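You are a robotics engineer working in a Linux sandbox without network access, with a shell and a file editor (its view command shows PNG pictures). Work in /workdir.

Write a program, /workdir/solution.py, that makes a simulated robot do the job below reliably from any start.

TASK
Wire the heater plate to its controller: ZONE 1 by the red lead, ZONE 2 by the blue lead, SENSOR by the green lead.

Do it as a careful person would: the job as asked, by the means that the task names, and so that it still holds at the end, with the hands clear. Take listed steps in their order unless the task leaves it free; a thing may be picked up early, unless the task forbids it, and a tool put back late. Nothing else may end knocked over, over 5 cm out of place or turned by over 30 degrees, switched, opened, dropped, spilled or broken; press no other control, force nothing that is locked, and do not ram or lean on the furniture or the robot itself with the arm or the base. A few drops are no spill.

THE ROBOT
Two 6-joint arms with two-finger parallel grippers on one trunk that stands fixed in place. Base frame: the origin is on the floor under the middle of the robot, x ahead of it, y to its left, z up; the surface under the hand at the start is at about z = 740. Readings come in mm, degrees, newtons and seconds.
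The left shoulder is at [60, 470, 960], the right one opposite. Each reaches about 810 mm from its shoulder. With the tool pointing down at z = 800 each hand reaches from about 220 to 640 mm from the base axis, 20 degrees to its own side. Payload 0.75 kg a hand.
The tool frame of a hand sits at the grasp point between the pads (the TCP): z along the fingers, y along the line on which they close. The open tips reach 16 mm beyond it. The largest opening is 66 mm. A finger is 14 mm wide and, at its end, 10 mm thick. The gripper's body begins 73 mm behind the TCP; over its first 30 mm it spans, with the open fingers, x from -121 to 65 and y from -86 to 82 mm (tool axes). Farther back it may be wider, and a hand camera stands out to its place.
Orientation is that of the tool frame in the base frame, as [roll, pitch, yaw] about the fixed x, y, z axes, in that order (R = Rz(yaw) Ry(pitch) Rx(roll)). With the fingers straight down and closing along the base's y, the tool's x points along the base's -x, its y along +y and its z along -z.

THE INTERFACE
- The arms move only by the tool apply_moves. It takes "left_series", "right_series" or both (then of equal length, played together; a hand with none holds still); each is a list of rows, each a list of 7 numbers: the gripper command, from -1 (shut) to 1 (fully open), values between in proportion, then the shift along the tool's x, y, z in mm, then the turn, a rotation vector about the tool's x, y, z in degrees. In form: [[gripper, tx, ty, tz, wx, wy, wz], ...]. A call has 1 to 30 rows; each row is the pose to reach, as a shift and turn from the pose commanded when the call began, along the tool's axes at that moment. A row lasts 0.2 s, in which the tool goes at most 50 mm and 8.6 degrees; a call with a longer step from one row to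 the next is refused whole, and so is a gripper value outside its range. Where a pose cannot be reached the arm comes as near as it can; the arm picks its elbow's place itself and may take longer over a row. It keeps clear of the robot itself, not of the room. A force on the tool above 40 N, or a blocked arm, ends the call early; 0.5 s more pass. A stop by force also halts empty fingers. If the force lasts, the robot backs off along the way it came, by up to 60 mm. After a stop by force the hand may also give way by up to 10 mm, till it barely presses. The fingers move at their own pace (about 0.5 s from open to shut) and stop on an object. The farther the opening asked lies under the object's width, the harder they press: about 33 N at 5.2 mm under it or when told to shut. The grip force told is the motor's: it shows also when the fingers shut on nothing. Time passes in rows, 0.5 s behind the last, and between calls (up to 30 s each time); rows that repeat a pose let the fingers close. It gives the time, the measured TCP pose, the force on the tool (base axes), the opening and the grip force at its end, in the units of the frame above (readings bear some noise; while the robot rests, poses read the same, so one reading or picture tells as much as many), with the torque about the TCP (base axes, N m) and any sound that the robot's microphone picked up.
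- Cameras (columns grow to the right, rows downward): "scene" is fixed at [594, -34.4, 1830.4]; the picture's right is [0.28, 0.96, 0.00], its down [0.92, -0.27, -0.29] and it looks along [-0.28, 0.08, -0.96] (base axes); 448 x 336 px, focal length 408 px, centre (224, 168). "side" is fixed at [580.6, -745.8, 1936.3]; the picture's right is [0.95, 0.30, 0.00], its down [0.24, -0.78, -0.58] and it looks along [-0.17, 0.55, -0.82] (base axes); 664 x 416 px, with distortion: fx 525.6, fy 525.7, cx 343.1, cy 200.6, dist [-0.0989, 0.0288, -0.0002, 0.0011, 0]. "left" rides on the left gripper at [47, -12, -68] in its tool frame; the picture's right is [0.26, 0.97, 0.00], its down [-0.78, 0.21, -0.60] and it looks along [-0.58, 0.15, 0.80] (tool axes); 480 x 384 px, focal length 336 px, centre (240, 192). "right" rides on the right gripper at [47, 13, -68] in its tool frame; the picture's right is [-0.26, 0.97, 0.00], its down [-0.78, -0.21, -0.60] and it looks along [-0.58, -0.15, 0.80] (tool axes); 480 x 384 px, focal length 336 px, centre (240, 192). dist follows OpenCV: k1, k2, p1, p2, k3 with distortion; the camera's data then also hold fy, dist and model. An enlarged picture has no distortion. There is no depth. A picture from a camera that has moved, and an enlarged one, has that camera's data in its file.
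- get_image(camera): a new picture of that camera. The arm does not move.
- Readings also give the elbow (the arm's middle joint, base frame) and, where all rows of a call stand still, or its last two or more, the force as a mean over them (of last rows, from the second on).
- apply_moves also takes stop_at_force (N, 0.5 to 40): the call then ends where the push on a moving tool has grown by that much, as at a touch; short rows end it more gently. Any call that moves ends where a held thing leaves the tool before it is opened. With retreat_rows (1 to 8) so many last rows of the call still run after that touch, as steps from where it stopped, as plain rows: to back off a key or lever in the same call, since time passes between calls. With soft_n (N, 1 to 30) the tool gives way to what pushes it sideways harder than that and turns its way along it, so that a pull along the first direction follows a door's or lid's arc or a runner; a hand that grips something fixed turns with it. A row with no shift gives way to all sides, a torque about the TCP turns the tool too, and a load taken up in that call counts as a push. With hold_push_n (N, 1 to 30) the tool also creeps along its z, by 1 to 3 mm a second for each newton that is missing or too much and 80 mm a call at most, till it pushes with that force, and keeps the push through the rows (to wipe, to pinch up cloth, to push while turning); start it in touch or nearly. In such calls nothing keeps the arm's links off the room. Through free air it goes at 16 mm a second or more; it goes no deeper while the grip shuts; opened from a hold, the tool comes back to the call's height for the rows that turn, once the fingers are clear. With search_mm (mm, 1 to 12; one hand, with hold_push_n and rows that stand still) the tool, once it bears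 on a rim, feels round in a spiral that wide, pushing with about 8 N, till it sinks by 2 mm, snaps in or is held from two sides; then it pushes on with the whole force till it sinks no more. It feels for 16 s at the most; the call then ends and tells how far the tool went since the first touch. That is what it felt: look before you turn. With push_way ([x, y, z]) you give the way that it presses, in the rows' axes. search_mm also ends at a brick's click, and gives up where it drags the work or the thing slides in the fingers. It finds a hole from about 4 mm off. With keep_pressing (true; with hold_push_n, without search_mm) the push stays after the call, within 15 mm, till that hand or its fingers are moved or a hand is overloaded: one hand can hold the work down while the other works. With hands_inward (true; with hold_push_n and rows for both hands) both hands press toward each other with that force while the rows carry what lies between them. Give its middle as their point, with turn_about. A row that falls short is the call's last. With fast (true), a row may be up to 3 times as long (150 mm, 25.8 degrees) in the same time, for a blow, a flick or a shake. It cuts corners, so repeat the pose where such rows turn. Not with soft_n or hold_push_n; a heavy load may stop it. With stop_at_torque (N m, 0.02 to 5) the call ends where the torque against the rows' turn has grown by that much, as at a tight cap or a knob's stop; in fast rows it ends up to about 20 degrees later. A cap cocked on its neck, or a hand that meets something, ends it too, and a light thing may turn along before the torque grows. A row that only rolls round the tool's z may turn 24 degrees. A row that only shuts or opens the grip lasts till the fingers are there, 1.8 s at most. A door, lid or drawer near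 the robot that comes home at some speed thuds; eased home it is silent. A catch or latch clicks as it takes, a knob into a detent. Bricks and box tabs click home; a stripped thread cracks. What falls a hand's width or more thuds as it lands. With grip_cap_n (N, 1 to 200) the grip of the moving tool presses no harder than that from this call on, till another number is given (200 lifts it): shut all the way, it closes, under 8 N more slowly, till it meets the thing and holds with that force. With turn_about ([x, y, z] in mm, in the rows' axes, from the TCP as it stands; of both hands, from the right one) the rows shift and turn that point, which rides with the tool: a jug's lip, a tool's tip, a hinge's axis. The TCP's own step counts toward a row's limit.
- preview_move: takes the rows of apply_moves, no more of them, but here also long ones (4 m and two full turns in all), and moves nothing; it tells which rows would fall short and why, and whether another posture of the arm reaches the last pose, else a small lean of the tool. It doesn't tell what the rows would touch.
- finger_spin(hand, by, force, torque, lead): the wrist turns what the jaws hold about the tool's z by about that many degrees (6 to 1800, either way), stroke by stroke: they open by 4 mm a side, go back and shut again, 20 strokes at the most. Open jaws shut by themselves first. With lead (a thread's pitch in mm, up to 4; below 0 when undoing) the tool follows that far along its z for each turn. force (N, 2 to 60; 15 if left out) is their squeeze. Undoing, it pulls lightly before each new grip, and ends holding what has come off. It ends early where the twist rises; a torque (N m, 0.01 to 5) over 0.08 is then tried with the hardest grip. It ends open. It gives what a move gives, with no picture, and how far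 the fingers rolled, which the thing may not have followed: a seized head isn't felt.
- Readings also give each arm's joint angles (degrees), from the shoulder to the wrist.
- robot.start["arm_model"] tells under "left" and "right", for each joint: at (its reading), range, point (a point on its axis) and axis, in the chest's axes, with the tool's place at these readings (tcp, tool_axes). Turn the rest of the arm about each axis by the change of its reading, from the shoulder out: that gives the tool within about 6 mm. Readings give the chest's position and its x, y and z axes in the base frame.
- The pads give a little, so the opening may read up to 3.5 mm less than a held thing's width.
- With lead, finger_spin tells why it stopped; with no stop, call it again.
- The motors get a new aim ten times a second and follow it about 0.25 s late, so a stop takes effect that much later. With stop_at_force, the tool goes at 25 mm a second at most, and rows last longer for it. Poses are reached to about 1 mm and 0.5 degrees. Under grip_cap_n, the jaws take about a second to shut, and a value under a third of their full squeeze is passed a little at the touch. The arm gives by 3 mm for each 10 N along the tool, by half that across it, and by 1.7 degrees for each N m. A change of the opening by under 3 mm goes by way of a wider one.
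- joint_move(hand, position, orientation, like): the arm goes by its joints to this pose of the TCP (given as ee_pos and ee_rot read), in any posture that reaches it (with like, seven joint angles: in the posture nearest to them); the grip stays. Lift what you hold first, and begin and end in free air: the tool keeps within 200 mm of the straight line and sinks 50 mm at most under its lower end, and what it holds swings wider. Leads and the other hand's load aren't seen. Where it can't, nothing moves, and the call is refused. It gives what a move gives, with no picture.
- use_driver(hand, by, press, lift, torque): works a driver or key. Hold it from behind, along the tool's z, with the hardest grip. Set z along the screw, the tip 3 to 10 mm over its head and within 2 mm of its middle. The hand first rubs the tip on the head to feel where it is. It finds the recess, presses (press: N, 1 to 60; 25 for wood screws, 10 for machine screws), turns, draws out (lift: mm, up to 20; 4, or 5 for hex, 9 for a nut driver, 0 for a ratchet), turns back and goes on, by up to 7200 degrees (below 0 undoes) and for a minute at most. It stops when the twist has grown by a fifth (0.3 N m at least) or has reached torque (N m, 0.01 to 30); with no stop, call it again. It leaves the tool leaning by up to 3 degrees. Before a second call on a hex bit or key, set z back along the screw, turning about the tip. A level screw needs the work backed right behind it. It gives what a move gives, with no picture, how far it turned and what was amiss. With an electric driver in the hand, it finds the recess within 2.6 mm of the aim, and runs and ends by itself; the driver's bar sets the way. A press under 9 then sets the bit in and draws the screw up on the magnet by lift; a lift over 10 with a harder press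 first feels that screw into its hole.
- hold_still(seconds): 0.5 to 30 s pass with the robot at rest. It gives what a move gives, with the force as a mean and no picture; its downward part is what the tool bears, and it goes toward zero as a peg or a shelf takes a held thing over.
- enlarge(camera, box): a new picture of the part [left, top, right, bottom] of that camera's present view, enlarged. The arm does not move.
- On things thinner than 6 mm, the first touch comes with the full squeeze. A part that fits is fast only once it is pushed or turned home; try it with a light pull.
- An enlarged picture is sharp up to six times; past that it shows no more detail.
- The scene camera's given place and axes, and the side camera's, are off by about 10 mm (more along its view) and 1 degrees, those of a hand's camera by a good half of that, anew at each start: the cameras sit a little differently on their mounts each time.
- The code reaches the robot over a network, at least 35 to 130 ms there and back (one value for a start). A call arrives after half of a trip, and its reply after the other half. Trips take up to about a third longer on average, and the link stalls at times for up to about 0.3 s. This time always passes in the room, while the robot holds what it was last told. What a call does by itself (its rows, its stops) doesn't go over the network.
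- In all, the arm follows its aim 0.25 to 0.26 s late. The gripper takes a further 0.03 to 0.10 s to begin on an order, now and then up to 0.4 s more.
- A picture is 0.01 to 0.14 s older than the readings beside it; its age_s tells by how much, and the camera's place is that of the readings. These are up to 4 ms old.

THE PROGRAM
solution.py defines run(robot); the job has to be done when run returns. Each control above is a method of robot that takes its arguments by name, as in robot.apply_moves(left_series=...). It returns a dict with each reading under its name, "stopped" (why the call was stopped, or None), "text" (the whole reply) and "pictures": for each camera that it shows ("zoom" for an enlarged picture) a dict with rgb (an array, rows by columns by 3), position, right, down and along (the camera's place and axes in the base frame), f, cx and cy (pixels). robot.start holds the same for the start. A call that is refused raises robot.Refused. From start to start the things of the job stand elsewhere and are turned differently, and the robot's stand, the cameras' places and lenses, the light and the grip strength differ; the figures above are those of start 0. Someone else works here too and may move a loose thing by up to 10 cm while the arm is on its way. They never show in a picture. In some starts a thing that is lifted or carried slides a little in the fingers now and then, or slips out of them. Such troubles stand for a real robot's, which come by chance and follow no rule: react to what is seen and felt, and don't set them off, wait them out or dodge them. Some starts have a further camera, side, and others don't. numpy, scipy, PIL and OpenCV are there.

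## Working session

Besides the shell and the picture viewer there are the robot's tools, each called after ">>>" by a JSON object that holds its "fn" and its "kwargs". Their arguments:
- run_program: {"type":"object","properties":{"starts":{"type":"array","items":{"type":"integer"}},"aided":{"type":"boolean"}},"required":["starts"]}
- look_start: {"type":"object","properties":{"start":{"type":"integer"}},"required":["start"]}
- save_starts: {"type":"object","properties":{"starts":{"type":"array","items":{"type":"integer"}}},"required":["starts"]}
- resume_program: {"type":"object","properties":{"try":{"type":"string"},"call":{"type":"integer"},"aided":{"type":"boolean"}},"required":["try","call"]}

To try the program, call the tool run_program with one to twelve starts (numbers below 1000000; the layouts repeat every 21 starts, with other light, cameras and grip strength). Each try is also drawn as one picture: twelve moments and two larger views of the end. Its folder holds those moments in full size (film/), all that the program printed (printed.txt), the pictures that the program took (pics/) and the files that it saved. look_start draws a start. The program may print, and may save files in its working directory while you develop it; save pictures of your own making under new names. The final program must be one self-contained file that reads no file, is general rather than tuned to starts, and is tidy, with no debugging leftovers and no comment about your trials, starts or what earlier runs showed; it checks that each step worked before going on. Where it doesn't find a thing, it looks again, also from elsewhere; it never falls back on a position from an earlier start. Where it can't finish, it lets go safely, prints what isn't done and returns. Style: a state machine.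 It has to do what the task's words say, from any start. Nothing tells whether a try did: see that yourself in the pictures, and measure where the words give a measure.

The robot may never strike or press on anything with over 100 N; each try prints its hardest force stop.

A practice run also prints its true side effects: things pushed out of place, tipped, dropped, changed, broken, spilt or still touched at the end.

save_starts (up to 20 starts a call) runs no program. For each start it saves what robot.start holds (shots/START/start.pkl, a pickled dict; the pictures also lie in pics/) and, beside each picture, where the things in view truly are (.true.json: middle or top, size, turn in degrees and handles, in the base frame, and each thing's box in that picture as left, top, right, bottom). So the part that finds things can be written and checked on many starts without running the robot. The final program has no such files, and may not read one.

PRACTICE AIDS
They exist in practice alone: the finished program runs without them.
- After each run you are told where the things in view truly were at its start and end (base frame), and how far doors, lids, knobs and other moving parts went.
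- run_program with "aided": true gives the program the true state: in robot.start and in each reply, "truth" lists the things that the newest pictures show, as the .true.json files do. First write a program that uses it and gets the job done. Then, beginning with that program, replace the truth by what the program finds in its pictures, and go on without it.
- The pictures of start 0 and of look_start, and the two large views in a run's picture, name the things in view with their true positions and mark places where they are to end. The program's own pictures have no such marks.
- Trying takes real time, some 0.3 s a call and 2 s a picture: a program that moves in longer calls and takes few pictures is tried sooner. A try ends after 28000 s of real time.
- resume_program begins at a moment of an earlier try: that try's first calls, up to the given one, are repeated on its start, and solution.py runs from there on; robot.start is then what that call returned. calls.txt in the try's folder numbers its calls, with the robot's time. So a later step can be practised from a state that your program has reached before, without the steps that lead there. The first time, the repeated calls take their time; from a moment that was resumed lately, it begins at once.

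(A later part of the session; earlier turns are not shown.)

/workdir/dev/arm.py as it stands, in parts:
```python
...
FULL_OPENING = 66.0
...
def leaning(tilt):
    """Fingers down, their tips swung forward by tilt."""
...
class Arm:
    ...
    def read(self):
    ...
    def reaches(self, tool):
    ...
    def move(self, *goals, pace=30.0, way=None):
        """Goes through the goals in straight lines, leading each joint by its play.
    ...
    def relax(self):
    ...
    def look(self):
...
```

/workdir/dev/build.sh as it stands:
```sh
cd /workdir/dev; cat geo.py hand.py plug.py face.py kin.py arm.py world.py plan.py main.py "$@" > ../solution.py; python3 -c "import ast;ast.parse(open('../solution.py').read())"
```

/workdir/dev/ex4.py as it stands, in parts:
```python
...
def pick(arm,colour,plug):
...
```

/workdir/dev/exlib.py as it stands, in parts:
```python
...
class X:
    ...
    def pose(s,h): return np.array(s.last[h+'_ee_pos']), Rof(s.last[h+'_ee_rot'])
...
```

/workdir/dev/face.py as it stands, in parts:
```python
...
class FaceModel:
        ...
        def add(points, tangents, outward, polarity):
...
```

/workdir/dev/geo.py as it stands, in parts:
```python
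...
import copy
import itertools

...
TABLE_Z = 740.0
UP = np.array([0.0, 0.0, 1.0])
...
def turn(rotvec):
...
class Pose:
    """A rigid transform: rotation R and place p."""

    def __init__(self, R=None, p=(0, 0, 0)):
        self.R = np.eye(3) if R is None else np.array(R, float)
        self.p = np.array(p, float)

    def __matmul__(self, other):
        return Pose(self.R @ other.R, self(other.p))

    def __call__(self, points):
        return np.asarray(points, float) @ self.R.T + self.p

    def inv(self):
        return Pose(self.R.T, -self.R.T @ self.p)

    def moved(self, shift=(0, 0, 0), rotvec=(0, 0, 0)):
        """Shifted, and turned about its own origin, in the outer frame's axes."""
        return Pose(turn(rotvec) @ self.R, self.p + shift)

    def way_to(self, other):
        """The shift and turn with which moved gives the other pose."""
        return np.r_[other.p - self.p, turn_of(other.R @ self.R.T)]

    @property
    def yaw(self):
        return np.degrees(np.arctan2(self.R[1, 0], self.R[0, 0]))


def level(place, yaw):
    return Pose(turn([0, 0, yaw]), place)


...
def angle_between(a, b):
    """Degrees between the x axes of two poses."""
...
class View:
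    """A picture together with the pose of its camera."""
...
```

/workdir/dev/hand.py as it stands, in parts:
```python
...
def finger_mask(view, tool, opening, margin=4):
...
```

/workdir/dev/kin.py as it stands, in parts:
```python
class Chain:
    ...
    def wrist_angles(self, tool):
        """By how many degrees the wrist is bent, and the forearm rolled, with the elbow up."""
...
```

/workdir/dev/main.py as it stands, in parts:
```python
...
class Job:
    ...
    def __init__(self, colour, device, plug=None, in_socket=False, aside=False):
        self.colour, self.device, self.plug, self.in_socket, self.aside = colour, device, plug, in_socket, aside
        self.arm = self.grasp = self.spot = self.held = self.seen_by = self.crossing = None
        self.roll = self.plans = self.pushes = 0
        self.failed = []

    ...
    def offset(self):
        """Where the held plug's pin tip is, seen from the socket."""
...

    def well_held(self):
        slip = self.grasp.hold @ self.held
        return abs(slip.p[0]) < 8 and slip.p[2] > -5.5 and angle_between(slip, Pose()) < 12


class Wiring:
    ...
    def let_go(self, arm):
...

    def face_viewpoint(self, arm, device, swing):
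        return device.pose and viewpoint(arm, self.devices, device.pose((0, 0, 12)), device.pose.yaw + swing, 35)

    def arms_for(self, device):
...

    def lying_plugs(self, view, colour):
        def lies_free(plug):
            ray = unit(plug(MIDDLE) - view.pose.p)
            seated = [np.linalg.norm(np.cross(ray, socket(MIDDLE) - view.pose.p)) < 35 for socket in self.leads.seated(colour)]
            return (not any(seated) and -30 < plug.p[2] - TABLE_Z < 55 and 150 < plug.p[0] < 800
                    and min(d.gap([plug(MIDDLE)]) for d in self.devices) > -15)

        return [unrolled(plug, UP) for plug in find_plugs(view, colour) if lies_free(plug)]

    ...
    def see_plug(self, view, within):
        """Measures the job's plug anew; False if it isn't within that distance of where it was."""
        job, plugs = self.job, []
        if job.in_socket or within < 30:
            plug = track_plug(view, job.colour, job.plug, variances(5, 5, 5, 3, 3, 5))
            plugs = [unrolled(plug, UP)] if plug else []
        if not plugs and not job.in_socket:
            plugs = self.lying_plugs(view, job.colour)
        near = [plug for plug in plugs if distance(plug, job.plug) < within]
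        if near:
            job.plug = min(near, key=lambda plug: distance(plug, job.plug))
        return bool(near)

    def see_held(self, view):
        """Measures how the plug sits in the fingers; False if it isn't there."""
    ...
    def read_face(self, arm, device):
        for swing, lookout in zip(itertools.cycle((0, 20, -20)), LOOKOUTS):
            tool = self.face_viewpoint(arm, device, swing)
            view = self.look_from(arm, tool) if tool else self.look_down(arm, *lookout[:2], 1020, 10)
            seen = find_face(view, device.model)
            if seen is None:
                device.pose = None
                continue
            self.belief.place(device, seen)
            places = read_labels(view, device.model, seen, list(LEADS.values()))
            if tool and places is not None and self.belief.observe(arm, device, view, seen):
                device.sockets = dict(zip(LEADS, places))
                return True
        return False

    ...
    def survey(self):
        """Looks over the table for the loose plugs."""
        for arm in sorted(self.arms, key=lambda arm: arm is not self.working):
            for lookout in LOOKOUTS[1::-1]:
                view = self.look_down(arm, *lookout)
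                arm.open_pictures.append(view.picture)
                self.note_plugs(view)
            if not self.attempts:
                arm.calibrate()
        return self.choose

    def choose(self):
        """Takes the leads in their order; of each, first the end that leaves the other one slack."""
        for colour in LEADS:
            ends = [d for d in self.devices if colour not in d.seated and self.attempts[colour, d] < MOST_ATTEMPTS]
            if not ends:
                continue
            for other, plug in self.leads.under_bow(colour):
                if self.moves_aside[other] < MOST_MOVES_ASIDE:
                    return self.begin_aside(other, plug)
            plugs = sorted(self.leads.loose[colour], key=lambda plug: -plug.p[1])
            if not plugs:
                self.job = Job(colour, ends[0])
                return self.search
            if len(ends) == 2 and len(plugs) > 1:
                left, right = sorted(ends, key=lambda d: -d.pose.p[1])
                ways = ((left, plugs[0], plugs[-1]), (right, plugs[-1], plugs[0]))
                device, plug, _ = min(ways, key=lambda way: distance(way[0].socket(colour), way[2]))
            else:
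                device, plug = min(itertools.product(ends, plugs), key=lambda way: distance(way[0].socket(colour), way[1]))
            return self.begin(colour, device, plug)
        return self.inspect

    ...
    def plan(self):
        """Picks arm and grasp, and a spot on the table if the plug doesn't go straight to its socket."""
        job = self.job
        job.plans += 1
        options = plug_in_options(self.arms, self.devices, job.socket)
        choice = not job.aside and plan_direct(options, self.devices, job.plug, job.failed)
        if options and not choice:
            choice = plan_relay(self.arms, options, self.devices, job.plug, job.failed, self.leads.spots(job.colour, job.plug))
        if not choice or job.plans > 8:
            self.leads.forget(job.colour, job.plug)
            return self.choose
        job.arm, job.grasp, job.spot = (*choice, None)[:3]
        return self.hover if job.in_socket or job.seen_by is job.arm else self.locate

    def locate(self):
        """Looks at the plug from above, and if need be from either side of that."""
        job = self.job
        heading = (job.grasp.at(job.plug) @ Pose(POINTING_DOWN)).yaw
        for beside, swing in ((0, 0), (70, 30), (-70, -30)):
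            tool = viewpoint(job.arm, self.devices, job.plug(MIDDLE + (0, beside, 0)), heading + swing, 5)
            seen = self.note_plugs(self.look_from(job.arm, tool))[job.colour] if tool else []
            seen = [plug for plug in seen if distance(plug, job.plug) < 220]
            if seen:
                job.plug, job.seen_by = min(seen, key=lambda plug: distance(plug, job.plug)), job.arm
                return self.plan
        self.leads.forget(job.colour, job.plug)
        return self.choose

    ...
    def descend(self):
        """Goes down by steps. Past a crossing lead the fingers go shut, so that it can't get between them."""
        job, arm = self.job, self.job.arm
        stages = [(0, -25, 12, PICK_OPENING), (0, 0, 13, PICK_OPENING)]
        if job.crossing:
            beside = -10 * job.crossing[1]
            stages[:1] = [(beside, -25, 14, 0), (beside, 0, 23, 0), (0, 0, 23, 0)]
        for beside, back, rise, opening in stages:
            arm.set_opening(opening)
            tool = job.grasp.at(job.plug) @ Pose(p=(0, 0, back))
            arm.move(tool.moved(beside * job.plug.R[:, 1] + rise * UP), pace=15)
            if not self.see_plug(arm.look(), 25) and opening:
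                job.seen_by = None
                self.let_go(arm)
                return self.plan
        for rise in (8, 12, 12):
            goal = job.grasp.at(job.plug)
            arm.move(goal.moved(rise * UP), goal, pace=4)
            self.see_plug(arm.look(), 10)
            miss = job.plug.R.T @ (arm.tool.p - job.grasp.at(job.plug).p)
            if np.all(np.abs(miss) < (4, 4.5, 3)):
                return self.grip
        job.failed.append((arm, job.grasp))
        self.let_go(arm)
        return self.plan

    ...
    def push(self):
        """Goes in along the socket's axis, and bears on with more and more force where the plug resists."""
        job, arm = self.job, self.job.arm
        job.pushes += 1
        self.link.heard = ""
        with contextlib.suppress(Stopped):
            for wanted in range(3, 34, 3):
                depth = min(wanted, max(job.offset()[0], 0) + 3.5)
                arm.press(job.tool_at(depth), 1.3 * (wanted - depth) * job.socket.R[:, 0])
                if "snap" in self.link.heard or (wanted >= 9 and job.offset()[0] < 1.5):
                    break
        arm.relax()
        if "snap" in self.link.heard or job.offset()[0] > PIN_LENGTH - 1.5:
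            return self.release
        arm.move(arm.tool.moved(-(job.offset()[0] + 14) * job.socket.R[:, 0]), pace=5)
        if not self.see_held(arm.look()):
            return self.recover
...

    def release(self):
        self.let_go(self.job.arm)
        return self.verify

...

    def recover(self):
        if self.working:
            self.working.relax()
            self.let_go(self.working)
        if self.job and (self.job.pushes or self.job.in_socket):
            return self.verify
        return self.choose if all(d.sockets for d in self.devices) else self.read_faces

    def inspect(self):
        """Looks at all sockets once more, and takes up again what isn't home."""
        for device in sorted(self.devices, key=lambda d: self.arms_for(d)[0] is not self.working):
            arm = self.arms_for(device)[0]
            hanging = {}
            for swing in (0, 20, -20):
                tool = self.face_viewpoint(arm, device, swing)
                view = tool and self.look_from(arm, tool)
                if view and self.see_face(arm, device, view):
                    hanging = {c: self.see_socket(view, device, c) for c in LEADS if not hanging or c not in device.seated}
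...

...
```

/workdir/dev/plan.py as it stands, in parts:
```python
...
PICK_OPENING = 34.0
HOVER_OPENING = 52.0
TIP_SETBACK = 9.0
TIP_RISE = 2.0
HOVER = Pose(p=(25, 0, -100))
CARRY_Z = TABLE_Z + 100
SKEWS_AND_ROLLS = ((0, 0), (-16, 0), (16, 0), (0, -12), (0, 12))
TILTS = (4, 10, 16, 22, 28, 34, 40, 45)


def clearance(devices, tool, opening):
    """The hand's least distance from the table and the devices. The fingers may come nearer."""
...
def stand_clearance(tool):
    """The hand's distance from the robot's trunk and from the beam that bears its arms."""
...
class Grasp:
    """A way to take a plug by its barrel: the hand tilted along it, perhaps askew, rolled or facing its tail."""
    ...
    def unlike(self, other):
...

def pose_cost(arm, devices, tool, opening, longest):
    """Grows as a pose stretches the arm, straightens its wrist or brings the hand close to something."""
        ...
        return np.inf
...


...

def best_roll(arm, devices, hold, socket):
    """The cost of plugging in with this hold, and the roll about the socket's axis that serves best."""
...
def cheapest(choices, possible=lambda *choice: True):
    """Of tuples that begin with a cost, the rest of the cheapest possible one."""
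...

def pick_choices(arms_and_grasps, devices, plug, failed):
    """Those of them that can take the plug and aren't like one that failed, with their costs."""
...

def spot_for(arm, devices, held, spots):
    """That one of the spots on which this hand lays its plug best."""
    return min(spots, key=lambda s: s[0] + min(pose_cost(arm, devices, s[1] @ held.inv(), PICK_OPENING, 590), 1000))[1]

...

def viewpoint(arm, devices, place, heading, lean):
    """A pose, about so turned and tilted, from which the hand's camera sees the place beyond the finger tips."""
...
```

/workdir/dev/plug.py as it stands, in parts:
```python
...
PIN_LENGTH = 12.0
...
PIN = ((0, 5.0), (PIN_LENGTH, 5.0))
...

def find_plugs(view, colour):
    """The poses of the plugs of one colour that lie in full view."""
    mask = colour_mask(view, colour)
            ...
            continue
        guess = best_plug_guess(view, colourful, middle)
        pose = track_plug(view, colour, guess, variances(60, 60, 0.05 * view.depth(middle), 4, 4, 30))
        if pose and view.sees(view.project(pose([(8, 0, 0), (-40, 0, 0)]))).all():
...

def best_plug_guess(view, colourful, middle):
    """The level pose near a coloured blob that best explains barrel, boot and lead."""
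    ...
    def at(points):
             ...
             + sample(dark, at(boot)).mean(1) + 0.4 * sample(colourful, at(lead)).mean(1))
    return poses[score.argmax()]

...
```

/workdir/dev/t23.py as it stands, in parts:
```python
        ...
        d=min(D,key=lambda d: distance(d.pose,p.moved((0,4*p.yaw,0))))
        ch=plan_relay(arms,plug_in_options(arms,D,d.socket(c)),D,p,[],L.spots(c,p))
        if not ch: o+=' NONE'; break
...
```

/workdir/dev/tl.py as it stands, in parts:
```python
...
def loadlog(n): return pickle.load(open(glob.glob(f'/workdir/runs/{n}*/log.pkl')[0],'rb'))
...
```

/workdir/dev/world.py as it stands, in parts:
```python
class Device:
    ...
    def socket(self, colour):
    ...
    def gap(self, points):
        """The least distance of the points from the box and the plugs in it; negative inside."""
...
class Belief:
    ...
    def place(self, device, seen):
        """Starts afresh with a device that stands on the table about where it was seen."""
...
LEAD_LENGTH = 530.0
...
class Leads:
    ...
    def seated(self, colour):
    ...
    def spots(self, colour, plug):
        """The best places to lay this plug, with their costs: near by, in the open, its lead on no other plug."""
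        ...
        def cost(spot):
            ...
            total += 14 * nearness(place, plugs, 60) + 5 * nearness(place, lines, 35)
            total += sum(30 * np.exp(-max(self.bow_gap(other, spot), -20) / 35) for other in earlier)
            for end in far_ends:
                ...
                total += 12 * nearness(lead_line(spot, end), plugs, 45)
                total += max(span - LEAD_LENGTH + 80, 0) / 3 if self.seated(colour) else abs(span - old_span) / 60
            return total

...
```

```bash
cd /workdir/dev && cat > ed.py <<'E'
def sub(f,a,b):
    f='/workdir/dev/'+f; s=open(f).read(); assert s.count(a)==1,(f,a,s.count(a)); open(f,'w').write(s.replace(a,b))
def between(f,a,b,new):
    f='/workdir/dev/'+f; s=open(f).read(); i=s.index(a); j=s.index(b,i) if b else len(s); open(f,'w').write(s[:i]+new+s[j:])
E
python3 - <<'E'
from ed import *
# A
sub('world.py',"""                total += max(span - LEAD_LENGTH + 80, 0) / 3 if self.seated(colour) else abs(span - old_span) / 60
""","""                if self.seated(colour):
                    total += max(span - LEAD_LENGTH + 80, 0) / 3
                else:
                    total += max(span - old_span - 10, 0) / 12 + max(old_span - span, 0) / 50
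""")
sub('world.py',"""            total += sum(30 * np.exp""","""            total += sum(20 * np.exp(-device.gap([spot.p]) / 40) for device in self.devices)
            total += sum(30 * np.exp""")
# B
between('plan.py','def pose_cost(','def best_roll(','''def pose_cost(arm, devices, tool, opening, longest, room=6):
    """Grows as a pose stretches the arm, straightens its wrist or brings the hand close to something."""
    stretch = arm.chain.stretch(tool)
    if stretch > longest:
        return np.inf
    gap, (bend, roll) = clearance(devices, tool, opening), arm.chain.wrist_angles(tool)
    margins = np.array([longest - stretch, stretch - 185, gap - room, bend - 9, 110 - roll, stand_clearance(tool)])
    if margins.min() < 0:
        return np.inf
    return np.sum((np.maximum([120, 40, 18, 14, 50, 25] - margins, 0) / [42, 25, 6, 7, 28, 12]) ** 2)


def pick_cost(arm, devices, grasp, plug, room):
    """The cost of a grasp whose hand stays that far from the devices on its way down."""
    tool, cost = grasp.at(plug), grasp.awkwardness
    for share, opening in ((0, PICK_OPENING), (0.45, PICK_OPENING), (1, HOVER_OPENING)):
        if np.isfinite(cost):
            cost += pose_cost(arm, devices, tool @ Pose(p=share * HOVER.p), opening, 596, room) / 3
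    return cost


''')
between('plan.py','def pick_choices(','def spot_for(','''def pick_choices(arms_and_grasps, devices, plug, failed, room):
    """Those of them that can take the plug and aren't like one that failed, with their costs."""
    choices = [(pick_cost(arm, devices, grasp, plug, room), arm, grasp) for arm, grasp in arms_and_grasps
               if all(arm is not other_arm or grasp.unlike(other) for other_arm, other in failed)]
    return sorted((choice for choice in choices if np.isfinite(choice[0])), key=lambda choice: choice[0])


def plan_direct(options, devices, plug, failed, room):
    """The arm and grasp that take the plug straight to its socket, or None."""
    choices = []
    for onward, arm, tilt in options:
        grasps = [(arm, Grasp(tilt, *how)) for how in SKEWS_AND_ROLLS]
        choices += [(onward + cost, arm, grasp) for cost, _, grasp in pick_choices(grasps, devices, plug, failed, room)]
    return cheapest(choices, lambda arm, grasp: arm.reaches(grasp.at(plug)))


def plan_relay(arms, options, devices, plug, failed, room, spots):
    """An arm, a grasp and one of the spots, from which the plug can then go straight to its socket."""
    grasps = [Grasp(tilt, *how, backward) for tilt, how, backward in itertools.product(TILTS, SKEWS_AND_ROLLS, (False, True))]
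    picks = pick_choices(itertools.product(arms, grasps), devices, plug, failed, room)
    picks = list(itertools.islice((pick for pick in picks if pick[1].reaches(pick[2].at(plug))), 10))
    ways_on = [(cost, arm, Grasp(tilt)) for cost, arm, tilt in options]
    choices = []
    for spot_cost, spot in spots() if picks and options else []:
        onward = min(cost + pick_cost(arm, devices, grasp, spot, SPOT_ROOM) for cost, arm, grasp in ways_on)
        if np.isfinite(onward):
            choices += [(spot_cost + (cost + onward + lay_cost(arm, devices, spot @ grasp.hold)) / 2, arm, grasp, spot)
                        for cost, arm, grasp in picks]
        if len(choices) > 500:
            break
    return cheapest(choices, lambda arm, grasp, spot: arm.reaches(spot @ grasp.hold))


def lay_cost(arm, devices, tool):
    return pose_cost(arm, devices, tool, PICK_OPENING, 590, SPOT_ROOM)


''')
sub('plan.py','min(pose_cost(arm, devices, s[1] @ held.inv(), PICK_OPENING, 590), 1000)','min(lay_cost(arm, devices, s[1] @ held.inv()), 1000)')
sub('plan.py','TIP_SETBACK = 9.0\n','TIP_SETBACK = 11.5\n')
sub('plan.py','CARRY_Z = TABLE_Z + 100\n','CARRY_Z = TABLE_Z + 100\nPICK_ROOMS = (28, 16, 6)\nSPOT_ROOM = 32\n')
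between('plan.py','def viewpoint(',None,'''def viewpoint(arm, devices, place, heading, lean, ahead, away):
    """A pose, about so turned and tilted, from which the hand's camera sees the place.

    The place lies about that far away, and by the angle ahead off the direction of the fingers.
    """
    sight = turn(ahead * np.array([-0.26 * arm.side, -0.97, 0])) @ UP
    choices = []
    for swing, tilt, farther in itertools.product(range(-60, 61, 15), (-10, 0, 10), (-40, 0, 40, 80)):
        R = turn([0, 0, heading + swing]) @ leaning(lean + tilt)
        tool = Pose(R, place - R @ (arm.mount.p + max(away + farther, 230) * sight))
        cost = (swing / 20) ** 2 + (tilt / 12) ** 2 + abs(farther) / 50
        choices.append((cost + 0.3 * pose_cost(arm, devices, tool, FULL_OPENING, 590, 20), tool))
    choice = cheapest(choices, arm.reaches)
    return choice and choice[0]
''')
# D
sub('plug.py','''def find_plugs(view, colour):
    """The poses of the plugs of one colour that lie in full view."""''','''def find_plugs(view, colour, way=(0, 0, 0)):
    """The poses of the plugs of one colour that lie in full view; in doubt, they point along way."""''')
sub('plug.py','best_plug_guess(view, colourful, middle)\n        pose','best_plug_guess(view, colourful, middle, way)\n        pose')
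sub('plug.py','def best_plug_guess(view, colourful, middle):','def best_plug_guess(view, colourful, middle, way):')
sub('plug.py','''    return poses[score.argmax()]''','''    return poses[np.argmax(score + [0.3 * pose.R[:, 0] @ way for pose in poses])]''')
# main
m='main.py'
sub(m,"self.roll = self.plans = self.pushes = 0","self.roll = self.plans = self.pushes = self.bumps = 0")
sub(m,'''    def well_held(self):
        slip = self.grasp.hold @ self.held
        return abs(slip.p[0]) < 8 and slip.p[2] > -5.5 and angle_between(slip, Pose()) < 12
''','''    @property
    def slip(self):
        """The plug's pose in the fingers, seen from the planned one."""
        return self.grasp.hold @ self.held

    def well_held(self):
        return -6 < self.slip.p[0] < 7 and self.slip.p[2] > -5.5 and angle_between(self.slip, Pose()) < 12
''')
sub(m,'''    def face_viewpoint(self, arm, device, swing):
        return device.pose and viewpoint(arm, self.devices, device.pose((0, 0, 12)), device.pose.yaw + swing, 35)
''','''    def face_viewpoint(self, arm, device, swing, aim):
        return device.pose and viewpoint(arm, self.devices, device.pose(aim), device.pose.yaw + swing, 35, 18, 230)
''')
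sub(m,'''            tool = self.face_viewpoint(arm, device, swing)
            view = self.look_from''','''            tool = self.face_viewpoint(arm, device, swing, (0, 0, 12))
            view = self.look_from''')
sub(m,'''                tool = self.face_viewpoint(arm, device, swing)
''','''                tool = self.face_viewpoint(arm, device, swing, (-12, 0, 0))
''')
sub(m,'heading + swing, 5)','heading + swing, 0, 25, 280)')
sub(m,'def lying_plugs(self, view, colour):','def lying_plugs(self, view, colour, way=(0, 0, 0)):')
sub(m,'in find_plugs(view, colour) if','in find_plugs(view, colour, way) if')
sub(m,'plugs = self.lying_plugs(view, job.colour)','plugs = self.lying_plugs(view, job.colour, job.plug.R[:, 0])')
sub(m,'- view.pose.p)) < 35 for socket','- view.pose.p)) < 70 for socket')
between(m,'        choice = not job.aside and','        if not choice or job.plans','''        spots = functools.cache(lambda: self.leads.spots(job.colour, job.plug))
        for room in np.add(PICK_ROOMS, 15 * job.bumps):
            choice = (not job.aside and plan_direct(options, self.devices, job.plug, job.failed, room)
                      or plan_relay(self.arms, options, self.devices, job.plug, job.failed, room, spots))
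            if choice:
                break
''')
sub('geo.py','import itertools','import functools\nimport itertools')
sub(m,'''        for rise in (8, 12, 12):
''','''        for rise, high in ((8, 3), (12, 3), (12, 5)):
''')
sub(m,'if np.all(np.abs(miss) < (4, 4.5, 3)):','if np.all(np.abs(miss) < (3.5, 4.5, high)):')
between(m,'        if "snap" in self.link.heard or job.offset()[0] > PIN','    def release(','''        depth = job.offset()[0]
        if "snap" in self.link.heard or (depth > PIN_LENGTH - 1.5 and job.slip.p[0] > -3.5):
            return self.release
        arm.move(arm.tool.moved(-(depth + 14) * job.socket.R[:, 0]), pace=5)
        if not self.see_held(arm.look()):
            return self.recover
        fingers_in_the_way = depth > 7 and job.slip.p[0] < -3.5
        return self.set_down if fingers_in_the_way or job.pushes >= 4 else self.align

''')
between(m,'    def recover(self):','    def inspect(','''    def recover(self):
        """Lets go after a stop or a lost plug, and takes the work up from what is seen then."""
        job = self.job
        if self.working:
            self.working.relax()
            self.let_go(self.working)
        if not all(device.sockets for device in self.devices):
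            return self.read_faces
        if job and (job.pushes or job.in_socket):
            return self.verify
        if job and job.grasp and not job.held:
            job.failed.append((job.arm, job.grasp))
            job.bumps, job.seen_by = job.bumps + 1, None
            return self.plan
        return self.survey

''')
sub(m,'''        """Takes the leads in their order; of each, first the end that leaves the other one slack."""
''','''        """Takes the leads in their order; of each, first the end that leaves the other one slack."""
        self.job = None
''')
sub(m,'''        """Looks over the table for the loose plugs."""
''','''        """Looks over the table for the loose plugs."""
        self.job = None
''')
sub('t23.py',"D,p,[],L.spots(c,p))","D,p,[],28,lambda:L.spots(c,p))")
E
sh build.sh dbg.py; python3 t23.py; cat > t25.py <<'E'
from tl import *
L=loadlog('017_start4')
for k,h,d in L:
    if k=='pic' and d['n'] in (44,53,54):
        T=Pose(*d['tool']); v=View(d['picture'],T@Pose(*d['mount'])); v.hidden=finger_mask(v,T,d['opening'])
        print([[round(p.yaw) for p in find_plugs(v,'red',w)] for w in ((0,0,0),(0.63,0.77,0))])
E
python3 t25.py
```

```text
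0  green h right [22  0  0  0] [ 320. -330.] gap 235; green c left [ 28   0 -12   0] [320. 240.] gap 73; [] 2.9s
1  [] 0.0s
2  [] 0.0s
3  blue c left [ 28   0 -12   0] [320. 210.] gap 93; [] 1.2s
4  blue h right [28 16  0  0] [ 350. -180.] gap 113; [] 1.1s
5  blue c left [28  0  0  0] [320. 300.] gap 67; [] 1.2s
6  blue c left [ 28 -16   0   0] [320. 300.] gap 130; [] 1.2s
7  [] 0.0s
8  blue h right [22  0  0  0] [ 320. -210.] gap 69; [] 1.1s
9  [] 0.0s
10  blue h right [22  0  0  0] [ 380. -240.] gap 97; [] 1.4s
11  [] 0.0s
12  blue h right [28 16  0  0] [380. -90.] gap 116; [] 0.9s
13  [] 0.0s
14  [] 0.0s
15  blue c left [22  0  0  0] [320. 180.] gap 106; [] 1.1s
16  blue c left [ 34 -16   0   0] [320.  90.] gap 98; [] 2.0s
17  blue c left [28  0  0  0] [320. 180.] gap 53; blue c left [16  0  0  0] [350. 240.] gap 53; blue c left [22  0  0  0] [320. 180.] gap 53; blue c left [16  0  0  0] [350. 240.] gap 53; [] 5.3s
18  blue c left [22  0  0  0] [380. 180.] gap 79; [] 1.2s
19  [] 0.0s
20  blue h right [28  0  0  0] [ 380. -330.] gap 187; blue c left [ 28 -16   0   0] [410. 270.] gap 72; [] 2.3s
[[-130, 43, -141, 33], [50, 46, 33]]
[[-130, 26, -154], [50, 28]]
[[-130], [50]]
```

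```bash
cd /workdir/dev; ls; wc -l *.py | tail -50; cat build.sh; ls ../runs | tail
```

```text
an.py
arm.py
arm0.py
bak1
build.sh
dbg.py
ed.py
ex1.py
ex2.py
ex3.py
ex4.py
ex5.py
ex6.py
ex7.py
ex8.py
exlib.py
face.py
fing.py
fing2.py
geo.py
hand.py
kin.py
lay.pkl
lay.py
lg.sh
m_left_0.png
m_right_0.png
m_scene_0.png
m_scene_12.png
main.py
mont.py
pics.py
plan.py
plug.py
pu.py
pu.txt
rect.py
show.py
t1.py
t10.py
t11.py
t12.py
t13.py
t14.py
t15.py
t16.py
t17.py
t18.py
t19.py
t2.py
t20.py
t21.py
t22.py
t23.py
t24.py
t25.py
t3.py
t4.py
t5.py
t6.py
t7.py
t8.py
t9.py
tl.py
v.png
v4.png
world.py
    20 ex3.py
    74 ex4.py
    22 ex5.py
    13 ex6.py
    20 ex7.py
    19 ex8.py
    40 exlib.py
   173 face.py
    21 fing.py
    75 fing2.py
   203 geo.py
    52 hand.py
    53 kin.py
    23 lay.py
   461 main.py
    19 mont.py
     8 pics.py
   183 plan.py
   149 plug.py
    16 pu.py
    44 rect.py
    16 show.py
    16 t1.py
     9 t10.py
    14 t11.py
    21 t12.py
    17 t13.py
    27 t14.py
     8 t15.py
    23 t16.py
    13 t17.py
    10 t18.py
    16 t19.py
    50 t2.py
    20 t20.py
    26 t21.py
    16 t22.py
    36 t23.py
    14 t24.py
     6 t25.py
     7 t3.py
    21 t4.py
    18 t5.py
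    18 t6.py
    10 t7.py
    13 t8.py
    12 t9.py
    22 tl.py
   152 world.py
  2730 total
cd /workdir/dev; cat geo.py hand.py plug.py face.py kin.py arm.py world.py plan.py main.py "$@" > ../solution.py; python3 -c "import ast;ast.parse(open('../solution.py').read())"
016_start6
016_start7
017_start12
017_start16
017_start17
017_start18
017_start20
017_start3
017_start4
017_start5
```

```bash
cd /workdir/dev; cat main.py
```

```text
# Places from which a hand looks at its side of the table: x, y, z and tilt.
LOOKOUTS = ((320, 360, 1090, -20), (280, 120, 1090, -20), (400, 250, 1050, -10), (330, 500, 1050, -20),
            (260, 220, 1050, -30), (480, 380, 1030, -10), (330, 80, 1020, -10))
HELD_WIDTH = (15.0, 20.0)
HOME_GAP = 3.0
MOST_ATTEMPTS = 8
MOST_MOVES_ASIDE = 3


class Job:
    """One end of one lead on its way to its socket, or only out of the way."""

    def __init__(self, colour, device, plug=None, in_socket=False, aside=False):
        self.colour, self.device, self.plug, self.in_socket, self.aside = colour, device, plug, in_socket, aside
        self.arm = self.grasp = self.spot = self.held = self.seen_by = self.crossing = None
        self.roll = self.plans = self.pushes = self.bumps = 0
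        self.failed = []

    @property
    def socket(self):
        return self.device.socket(self.colour)

    def tool_at(self, depth, above=0):
        """The tool's pose with the pin that deep in the socket."""
        return self.socket @ rolled(self.roll) @ Pose(p=(depth - PIN_LENGTH, 0, above)) @ self.held.inv()

    def offset(self):
        """Where the held plug's pin tip is, seen from the socket."""
        return (self.socket.inv() @ self.arm.tool @ self.held)((PIN_LENGTH, 0, 0))

    @property
    def slip(self):
        """The plug's pose in the fingers, seen from the planned one."""
        return self.grasp.hold @ self.held

    def well_held(self):
        return -6 < self.slip.p[0] < 7 and self.slip.p[2] > -5.5 and angle_between(self.slip, Pose()) < 12


class Wiring:
    """The state machine: each state is a method that returns the next one."""

    def __init__(self, robot):
        self.link = Link(robot)
        self.arms = [Arm(self.link, "left"), Arm(self.link, "right")]
        self.devices = [Device("controller", FaceModel(False, -42, 84), (150, 200, 130)),
                        Device("heater plate", FaceModel(True, -44.2, 36), (220, 230, 84))]
        self.belief = Belief(self.arms, self.devices)
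        self.leads = Leads(self.devices)
        self.attempts = collections.Counter()
        self.moves_aside = collections.Counter()
        self.job = self.working = None

    def run(self):
        state, stops = self.calibrate, 0
        while state:
            try:
                state = state()
            except (Stopped, self.link.robot.Refused):
                stops += 1
                state = self.recover if stops < 30 else None
        for device, colour in itertools.product(self.devices, LEADS):
            if colour not in device.seated:
                print(f"Not done: the {colour} lead isn't in {LEADS[colour]} of the {device.name}.")

    # Moving and looking

    def travel(self, arm, goal, **options):
        if self.working not in (None, arm):
            self.park(self.working)
        self.working = arm
        arm.move(*route(arm, self.devices, goal), **options)

    def park(self, arm):
        arm.move(*route(arm, self.devices, Pose(POINTING_DOWN, (300, 380 * arm.side, 1000))), pace=45)
        self.working = None

    def let_go(self, arm):
        arm.set_opening(PICK_OPENING - 4)
        above = arm.tool.moved(20 * UP)
        arm.move(above, above.moved(30 * UP) @ Pose(p=(10, 0, -20)), pace=15)

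    def look_from(self, arm, tool):
        self.travel(arm, tool, pace=45)
        arm.set_opening(FULL_OPENING)
        return arm.look()

    def look_down(self, arm, x, y, z, tilt):
        return self.look_from(arm, Pose(leaning(tilt), (x, y * arm.side, z)))

    def face_viewpoint(self, arm, device, swing, aim):
        return device.pose and viewpoint(arm, self.devices, device.pose(aim), device.pose.yaw + swing, 35, 18, 230)

    def arms_for(self, device):
        return sorted(self.arms, key=lambda arm: arm.side * (50 - device.pose.p[1]))

    def lying_plugs(self, view, colour, way=(0, 0, 0)):
        def lies_free(plug):
            ray = unit(plug(MIDDLE) - view.pose.p)
            seated = [np.linalg.norm(np.cross(ray, socket(MIDDLE) - view.pose.p)) < 70 for socket in self.leads.seated(colour)]
            return (not any(seated) and -30 < plug.p[2] - TABLE_Z < 55 and 150 < plug.p[0] < 800
                    and min(d.gap([plug(MIDDLE)]) for d in self.devices) > -15)

        return [unrolled(plug, UP) for plug in find_plugs(view, colour, way) if lies_free(plug)]

    def note_plugs(self, view):
        """Remembers the plugs that lie in the view, and returns them by colour."""
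        seen = collections.defaultdict(list)
        for colour in LEADS:
            for plug in self.lying_plugs(view, colour):
                seen[colour].append(level(view.on_level(view.project(plug.p), LYING_Z), plug.yaw))
                self.leads.remember(colour, seen[colour][-1])
        return seen

    def see_plug(self, view, within):
        """Measures the job's plug anew; False if it isn't within that distance of where it was."""
        job, plugs = self.job, []
        if job.in_socket or within < 30:
            plug = track_plug(view, job.colour, job.plug, variances(5, 5, 5, 3, 3, 5))
            plugs = [unrolled(plug, UP)] if plug else []
        if not plugs and not job.in_socket:
            plugs = self.lying_plugs(view, job.colour, job.plug.R[:, 0])
        near = [plug for plug in plugs if distance(plug, job.plug) < within]
        if near:
            job.plug = min(near, key=lambda plug: distance(plug, job.plug))
        return bool(near)

    def see_held(self, view):
        """Measures how the plug sits in the fingers; False if it isn't there."""
        job, tool = self.job, self.job.arm.tool
        if not HELD_WIDTH[0] < job.arm.opening < HELD_WIDTH[1]:
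            return False
        bare = copy.copy(view)
        bare.hidden = np.zeros_like(view.hidden)
        plug = track_plug(bare, job.colour, tool @ job.held, variances(4, 4, 4, 4, 4, 4))
        if plug:
            held = tool.inv() @ plug
            job.held = unrolled(held, np.cross(held.R[:, 0], (0, 1, 0)) * np.sign(held.R[1, 1]))
        return bool(plug)

    def see_face(self, arm, device, view):
        if self.belief.observe(arm, device, view):
            return True
        seen = find_face(view, device.model)
        if seen is None or read_labels(view, device.model, seen, list(LEADS.values())) is None:
            return False
        self.belief.place(device, seen)
        return self.belief.observe(arm, device, view, seen)

    def see_socket(self, view, device, colour):
        """Notes whether the plug is home; returns its pose if it only hangs in the socket."""
        socket = device.socket(colour)
        plug = track_plug(view, colour, socket, variances(5, 2, 2, 3, 3, 3))
        device.seated.discard(colour)
        if plug is None or np.linalg.norm(socket.inv()(plug.p)[1:]) > 8:
            return None
        if socket.inv()(plug.p)[0] < -HOME_GAP:
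            return unrolled(plug, UP)
        device.seated.add(colour)
        return None

    def read_face(self, arm, device):
        for swing, lookout in zip(itertools.cycle((0, 20, -20)), LOOKOUTS):
            tool = self.face_viewpoint(arm, device, swing, (0, 0, 12))
            view = self.look_from(arm, tool) if tool else self.look_down(arm, *lookout[:2], 1020, 10)
            seen = find_face(view, device.model)
            if seen is None:
                device.pose = None
                continue
            self.belief.place(device, seen)
            places = read_labels(view, device.model, seen, list(LEADS.values()))
            if tool and places is not None and self.belief.observe(arm, device, view, seen):
                device.sockets = dict(zip(LEADS, places))
                return True
        return False

    def begin(self, colour, device, plug, in_socket=False):
        self.attempts[colour, device] += 1
        self.job = Job(colour, device, plug, in_socket)
        return self.plan

    def begin_aside(self, colour, plug):
        self.moves_aside[colour] += 1
        ends = [d for d in self.devices if colour not in d.seated]
        self.job = Job(colour, min(ends, key=lambda d: distance(d.pose, plug.moved((0, 4 * plug.yaw, 0)))), plug, aside=True)
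        return self.plan

    # States

    def calibrate(self):
        """Finds each camera's place on its hand, and roughly the face that lies before it."""
        for arm, device in zip(self.arms, self.devices):
            arm.calibrate()
            seen = find_face(arm.view_of(arm.open_pictures[0]), device.model)
            if seen:
                self.belief.place(device, seen)
        for arm in self.arms:
            self.park(arm)
        return self.read_faces

    def read_faces(self):
        """Reads the labels of each face from near by."""
        for arms, device in zip((self.arms, self.arms[::-1]), self.devices):
            if not device.sockets and not any(self.read_face(arm, device) for arm in arms):
                print(f"The {device.name} wasn't found.")
                return self.finish
        return self.survey

    def survey(self):
        """Looks over the table for the loose plugs."""
        self.job = None
        for arm in sorted(self.arms, key=lambda arm: arm is not self.working):
            for lookout in LOOKOUTS[1::-1]:
                view = self.look_down(arm, *lookout)
                arm.open_pictures.append(view.picture)
                self.note_plugs(view)
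            if not self.attempts:
                arm.calibrate()
        return self.choose

    def choose(self):
        """Takes the leads in their order; of each, first the end that leaves the other one slack."""
        self.job = None
        for colour in LEADS:
            ends = [d for d in self.devices if colour not in d.seated and self.attempts[colour, d] < MOST_ATTEMPTS]
            if not ends:
                continue
            for other, plug in self.leads.under_bow(colour):
                if self.moves_aside[other] < MOST_MOVES_ASIDE:
                    return self.begin_aside(other, plug)
            plugs = sorted(self.leads.loose[colour], key=lambda plug: -plug.p[1])
            if not plugs:
                self.job = Job(colour, ends[0])
                return self.search
            if len(ends) == 2 and len(plugs) > 1:
                left, right = sorted(ends, key=lambda d: -d.pose.p[1])
                ways = ((left, plugs[0], plugs[-1]), (right, plugs[-1], plugs[0]))
                device, plug, _ = min(ways, key=lambda way: distance(way[0].socket(colour), way[2]))
            else:
                device, plug = min(itertools.product(ends, plugs), key=lambda way: distance(way[0].socket(colour), way[1]))
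            return self.begin(colour, device, plug)
        return self.inspect

    def search(self):
        job = self.job
        for arm in self.arms_for(job.device):
            for lookout in LOOKOUTS:
                if self.note_plugs(self.look_down(arm, *lookout))[job.colour]:
                    return self.choose
        self.attempts[job.colour, job.device] += MOST_ATTEMPTS // 2
        return self.inspect

    def plan(self):
        """Picks arm and grasp, and a spot on the table if the plug doesn't go straight to its socket."""
        job = self.job
        job.plans += 1
        options = plug_in_options(self.arms, self.devices, job.socket)
        spots = functools.cache(lambda: self.leads.spots(job.colour, job.plug))
        for room in np.add(PICK_ROOMS, 15 * job.bumps):
            choice = (not job.aside and plan_direct(options, self.devices, job.plug, job.failed, room)
                      or plan_relay(self.arms, options, self.devices, job.plug, job.failed, room, spots))
            if choice:
                break
        if not choice or job.plans > 8:
            self.leads.forget(job.colour, job.plug)
            return self.choose
        job.arm, job.grasp, job.spot = (*choice, None)[:3]
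        return self.hover if job.in_socket or job.seen_by is job.arm else self.locate

    def locate(self):
        """Looks at the plug from above, and if need be from either side of that."""
        job = self.job
        heading = (job.grasp.at(job.plug) @ Pose(POINTING_DOWN)).yaw
        for beside, swing in ((0, 0), (70, 30), (-70, -30)):
            tool = viewpoint(job.arm, self.devices, job.plug(MIDDLE + (0, beside, 0)), heading + swing, 0, 25, 280)
            seen = self.note_plugs(self.look_from(job.arm, tool))[job.colour] if tool else []
            seen = [plug for plug in seen if distance(plug, job.plug) < 220]
            if seen:
                job.plug, job.seen_by = min(seen, key=lambda plug: distance(plug, job.plug)), job.arm
                return self.plan
        self.leads.forget(job.colour, job.plug)
        return self.choose

    def hover(self):
        """Looks at the plug along the fingers. Another lead that lies on it is first moved aside."""
        job, arm, planned = self.job, self.job.arm, self.job.plug
        arm.set_opening(HOVER_OPENING)
        self.travel(arm, job.grasp.at(job.plug) @ HOVER)
        view = arm.look()
        if not self.see_plug(view, 150):
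            job.failed += [(arm, job.grasp)] * (job.plans > 3)
            job.seen_by = None
            return self.plan
        if distance(planned, job.plug) > 30 or angle_between(planned, job.plug) > 15:
            return self.plan
        job.crossing = crossing_lead(view, job.plug, job.colour)
        if job.crossing and not (job.aside or job.in_socket):
            other = job.crossing[0]
            plugs = sorted(self.leads.loose[other], key=lambda plug: distance(plug, job.plug))
            if plugs and distance(plugs[0], job.plug) < 300 and self.moves_aside[other] < MOST_MOVES_ASIDE:
                return self.begin_aside(other, plugs[0])
        return self.descend

    def descend(self):
        """Goes down by steps. Past a crossing lead the fingers go shut, so that it can't get between them."""
        job, arm = self.job, self.job.arm
        stages = [(0, -25, 12, PICK_OPENING), (0, 0, 13, PICK_OPENING)]
        if job.crossing:
            beside = -10 * job.crossing[1]
            stages[:1] = [(beside, -25, 14, 0), (beside, 0, 23, 0), (0, 0, 23, 0)]
        for beside, back, rise, opening in stages:
            arm.set_opening(opening)
            tool = job.grasp.at(job.plug) @ Pose(p=(0, 0, back))
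            arm.move(tool.moved(beside * job.plug.R[:, 1] + rise * UP), pace=15)
            if not self.see_plug(arm.look(), 25) and opening:
                job.seen_by = None
                self.let_go(arm)
                return self.plan
        for rise, high in ((8, 3), (12, 3), (12, 5)):
            goal = job.grasp.at(job.plug)
            arm.move(goal.moved(rise * UP), goal, pace=4)
            self.see_plug(arm.look(), 10)
            miss = job.plug.R.T @ (arm.tool.p - job.grasp.at(job.plug).p)
            if np.all(np.abs(miss) < (3.5, 4.5, high)):
                return self.grip
        job.failed.append((arm, job.grasp))
        self.let_go(arm)
        return self.plan

    def grip(self):
        job, arm = self.job, self.job.arm
        job.held = job.grasp.settled(arm.tool.inv() @ job.plug)
        arm.set_opening(0)
        self.leads.remember(job.colour, job.plug)
        if not HELD_WIDTH[0] < arm.opening < HELD_WIDTH[1]:
            return self.recover
        arm.move(arm.tool.moved(-35 * job.socket.R[:, 0] if job.in_socket else 45 * UP), pace=12)
        job.in_socket = False
        if not self.see_held(arm.look()):
            return self.recover
        self.leads.forget(job.colour, job.plug)
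        return self.carry if job.well_held() and not job.spot else self.set_down

    def set_down(self):
        """Lays the plug on the table, to take it anew."""
        job, arm = self.job, self.job.arm
        spot = job.spot or spot_for(arm, self.devices, job.held, self.leads.spots(job.colour, arm.tool @ job.held))
        goal = spot @ job.held.inv()
        goal = goal.moved(max(TABLE_Z - goal(np.array(FINGER_TIP))[:, 2].min(), 0) * UP)
        self.travel(arm, goal.moved(40 * UP), pace=20)
        arm.move(goal.moved(2 * UP), pace=6)
        self.let_go(arm)
        self.leads.remember(job.colour, spot)
        if job.aside:
            return self.survey
        return self.begin(job.colour, job.device, spot) if self.attempts[job.colour, job.device] < MOST_ATTEMPTS else self.choose

    def carry(self):
        job, arm = self.job, self.job.arm
        job.roll = best_roll(arm, self.devices, job.held.inv(), job.socket)[1]
        self.travel(arm, job.tool_at(-36, np.interp(job.grasp.tilt, (25, 45), (85, 55))), pace=20)
        view = arm.look()
        if not self.see_held(view):
            return self.recover
        self.see_face(arm, job.device, view)
        return self.align

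    def align(self):
        job, arm = self.job, self.job.arm
        for depth in (-20, -5, -5, -5, -5)[min(job.pushes, 1):]:
            if not job.well_held():
                return self.set_down
            arm.move(job.tool_at(depth), pace=15, way=job.socket.R[:, 0])
            view = arm.look()
            if not self.see_held(view):
                return self.recover
            seen = self.belief.observe(arm, job.device, view)
            if depth > -10 and seen and np.linalg.norm(job.offset()[1:]) < 1.0:
                break
        return self.push

    def push(self):
        """Goes in along the socket's axis, and bears on with more and more force where the plug resists."""
        job, arm = self.job, self.job.arm
        job.pushes += 1
        self.link.heard = ""
        with contextlib.suppress(Stopped):
            for wanted in range(3, 34, 3):
                depth = min(wanted, max(job.offset()[0], 0) + 3.5)
                arm.press(job.tool_at(depth), 1.3 * (wanted - depth) * job.socket.R[:, 0])
                if "snap" in self.link.heard or (wanted >= 9 and job.offset()[0] < 1.5):
                    break
        arm.relax()
        depth = job.offset()[0]
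        if "snap" in self.link.heard or (depth > PIN_LENGTH - 1.5 and job.slip.p[0] > -3.5):
            return self.release
        arm.move(arm.tool.moved(-(depth + 14) * job.socket.R[:, 0]), pace=5)
        if not self.see_held(arm.look()):
            return self.recover
        fingers_in_the_way = depth > 7 and job.slip.p[0] < -3.5
        return self.set_down if fingers_in_the_way or job.pushes >= 4 else self.align

    def release(self):
        self.let_go(self.job.arm)
        return self.verify

    def verify(self):
        job = self.job
        job.pushes = 0
        view = job.arm.look()
        self.belief.observe(job.arm, job.device, view)
        hanging = self.see_socket(view, job.device, job.colour)
        if hanging and self.attempts[job.colour, job.device] < MOST_ATTEMPTS:
            return self.begin(job.colour, job.device, hanging, in_socket=True)
        wired = len(self.leads.seated(job.colour)) == len(self.devices)
        return self.survey if wired and any(self.leads.loose.values()) else self.choose

    def recover(self):
        """Lets go after a stop or a lost plug, and takes the work up from what is seen then."""
        job = self.job
        if self.working:
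            self.working.relax()
            self.let_go(self.working)
        if not all(device.sockets for device in self.devices):
            return self.read_faces
        if job and (job.pushes or job.in_socket):
            return self.verify
        if job and job.grasp and not job.held:
            job.failed.append((job.arm, job.grasp))
            job.bumps, job.seen_by = job.bumps + 1, None
            return self.plan
        return self.survey

    def inspect(self):
        """Looks at all sockets once more, and takes up again what isn't home."""
        for device in sorted(self.devices, key=lambda d: self.arms_for(d)[0] is not self.working):
            arm = self.arms_for(device)[0]
            hanging = {}
            for swing in (0, 20, -20):
                tool = self.face_viewpoint(arm, device, swing, (-12, 0, 0))
                view = tool and self.look_from(arm, tool)
                if view and self.see_face(arm, device, view):
                    hanging = {c: self.see_socket(view, device, c) for c in LEADS if not hanging or c not in device.seated}
                    if len(device.seated) == len(LEADS):
                        break
            for colour, plug in hanging.items():
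                if plug and self.attempts[colour, device] < MOST_ATTEMPTS:
                    return self.begin(colour, device, plug, in_socket=True)
        undone = [end for end in itertools.product(LEADS, self.devices) if end[0] not in end[1].seated]
        return self.choose if any(self.attempts[end] < MOST_ATTEMPTS for end in undone) else self.finish

    def finish(self):
        if self.working:
            self.park(self.working)
        return None


def run(robot):
    Wiring(robot).run()
```

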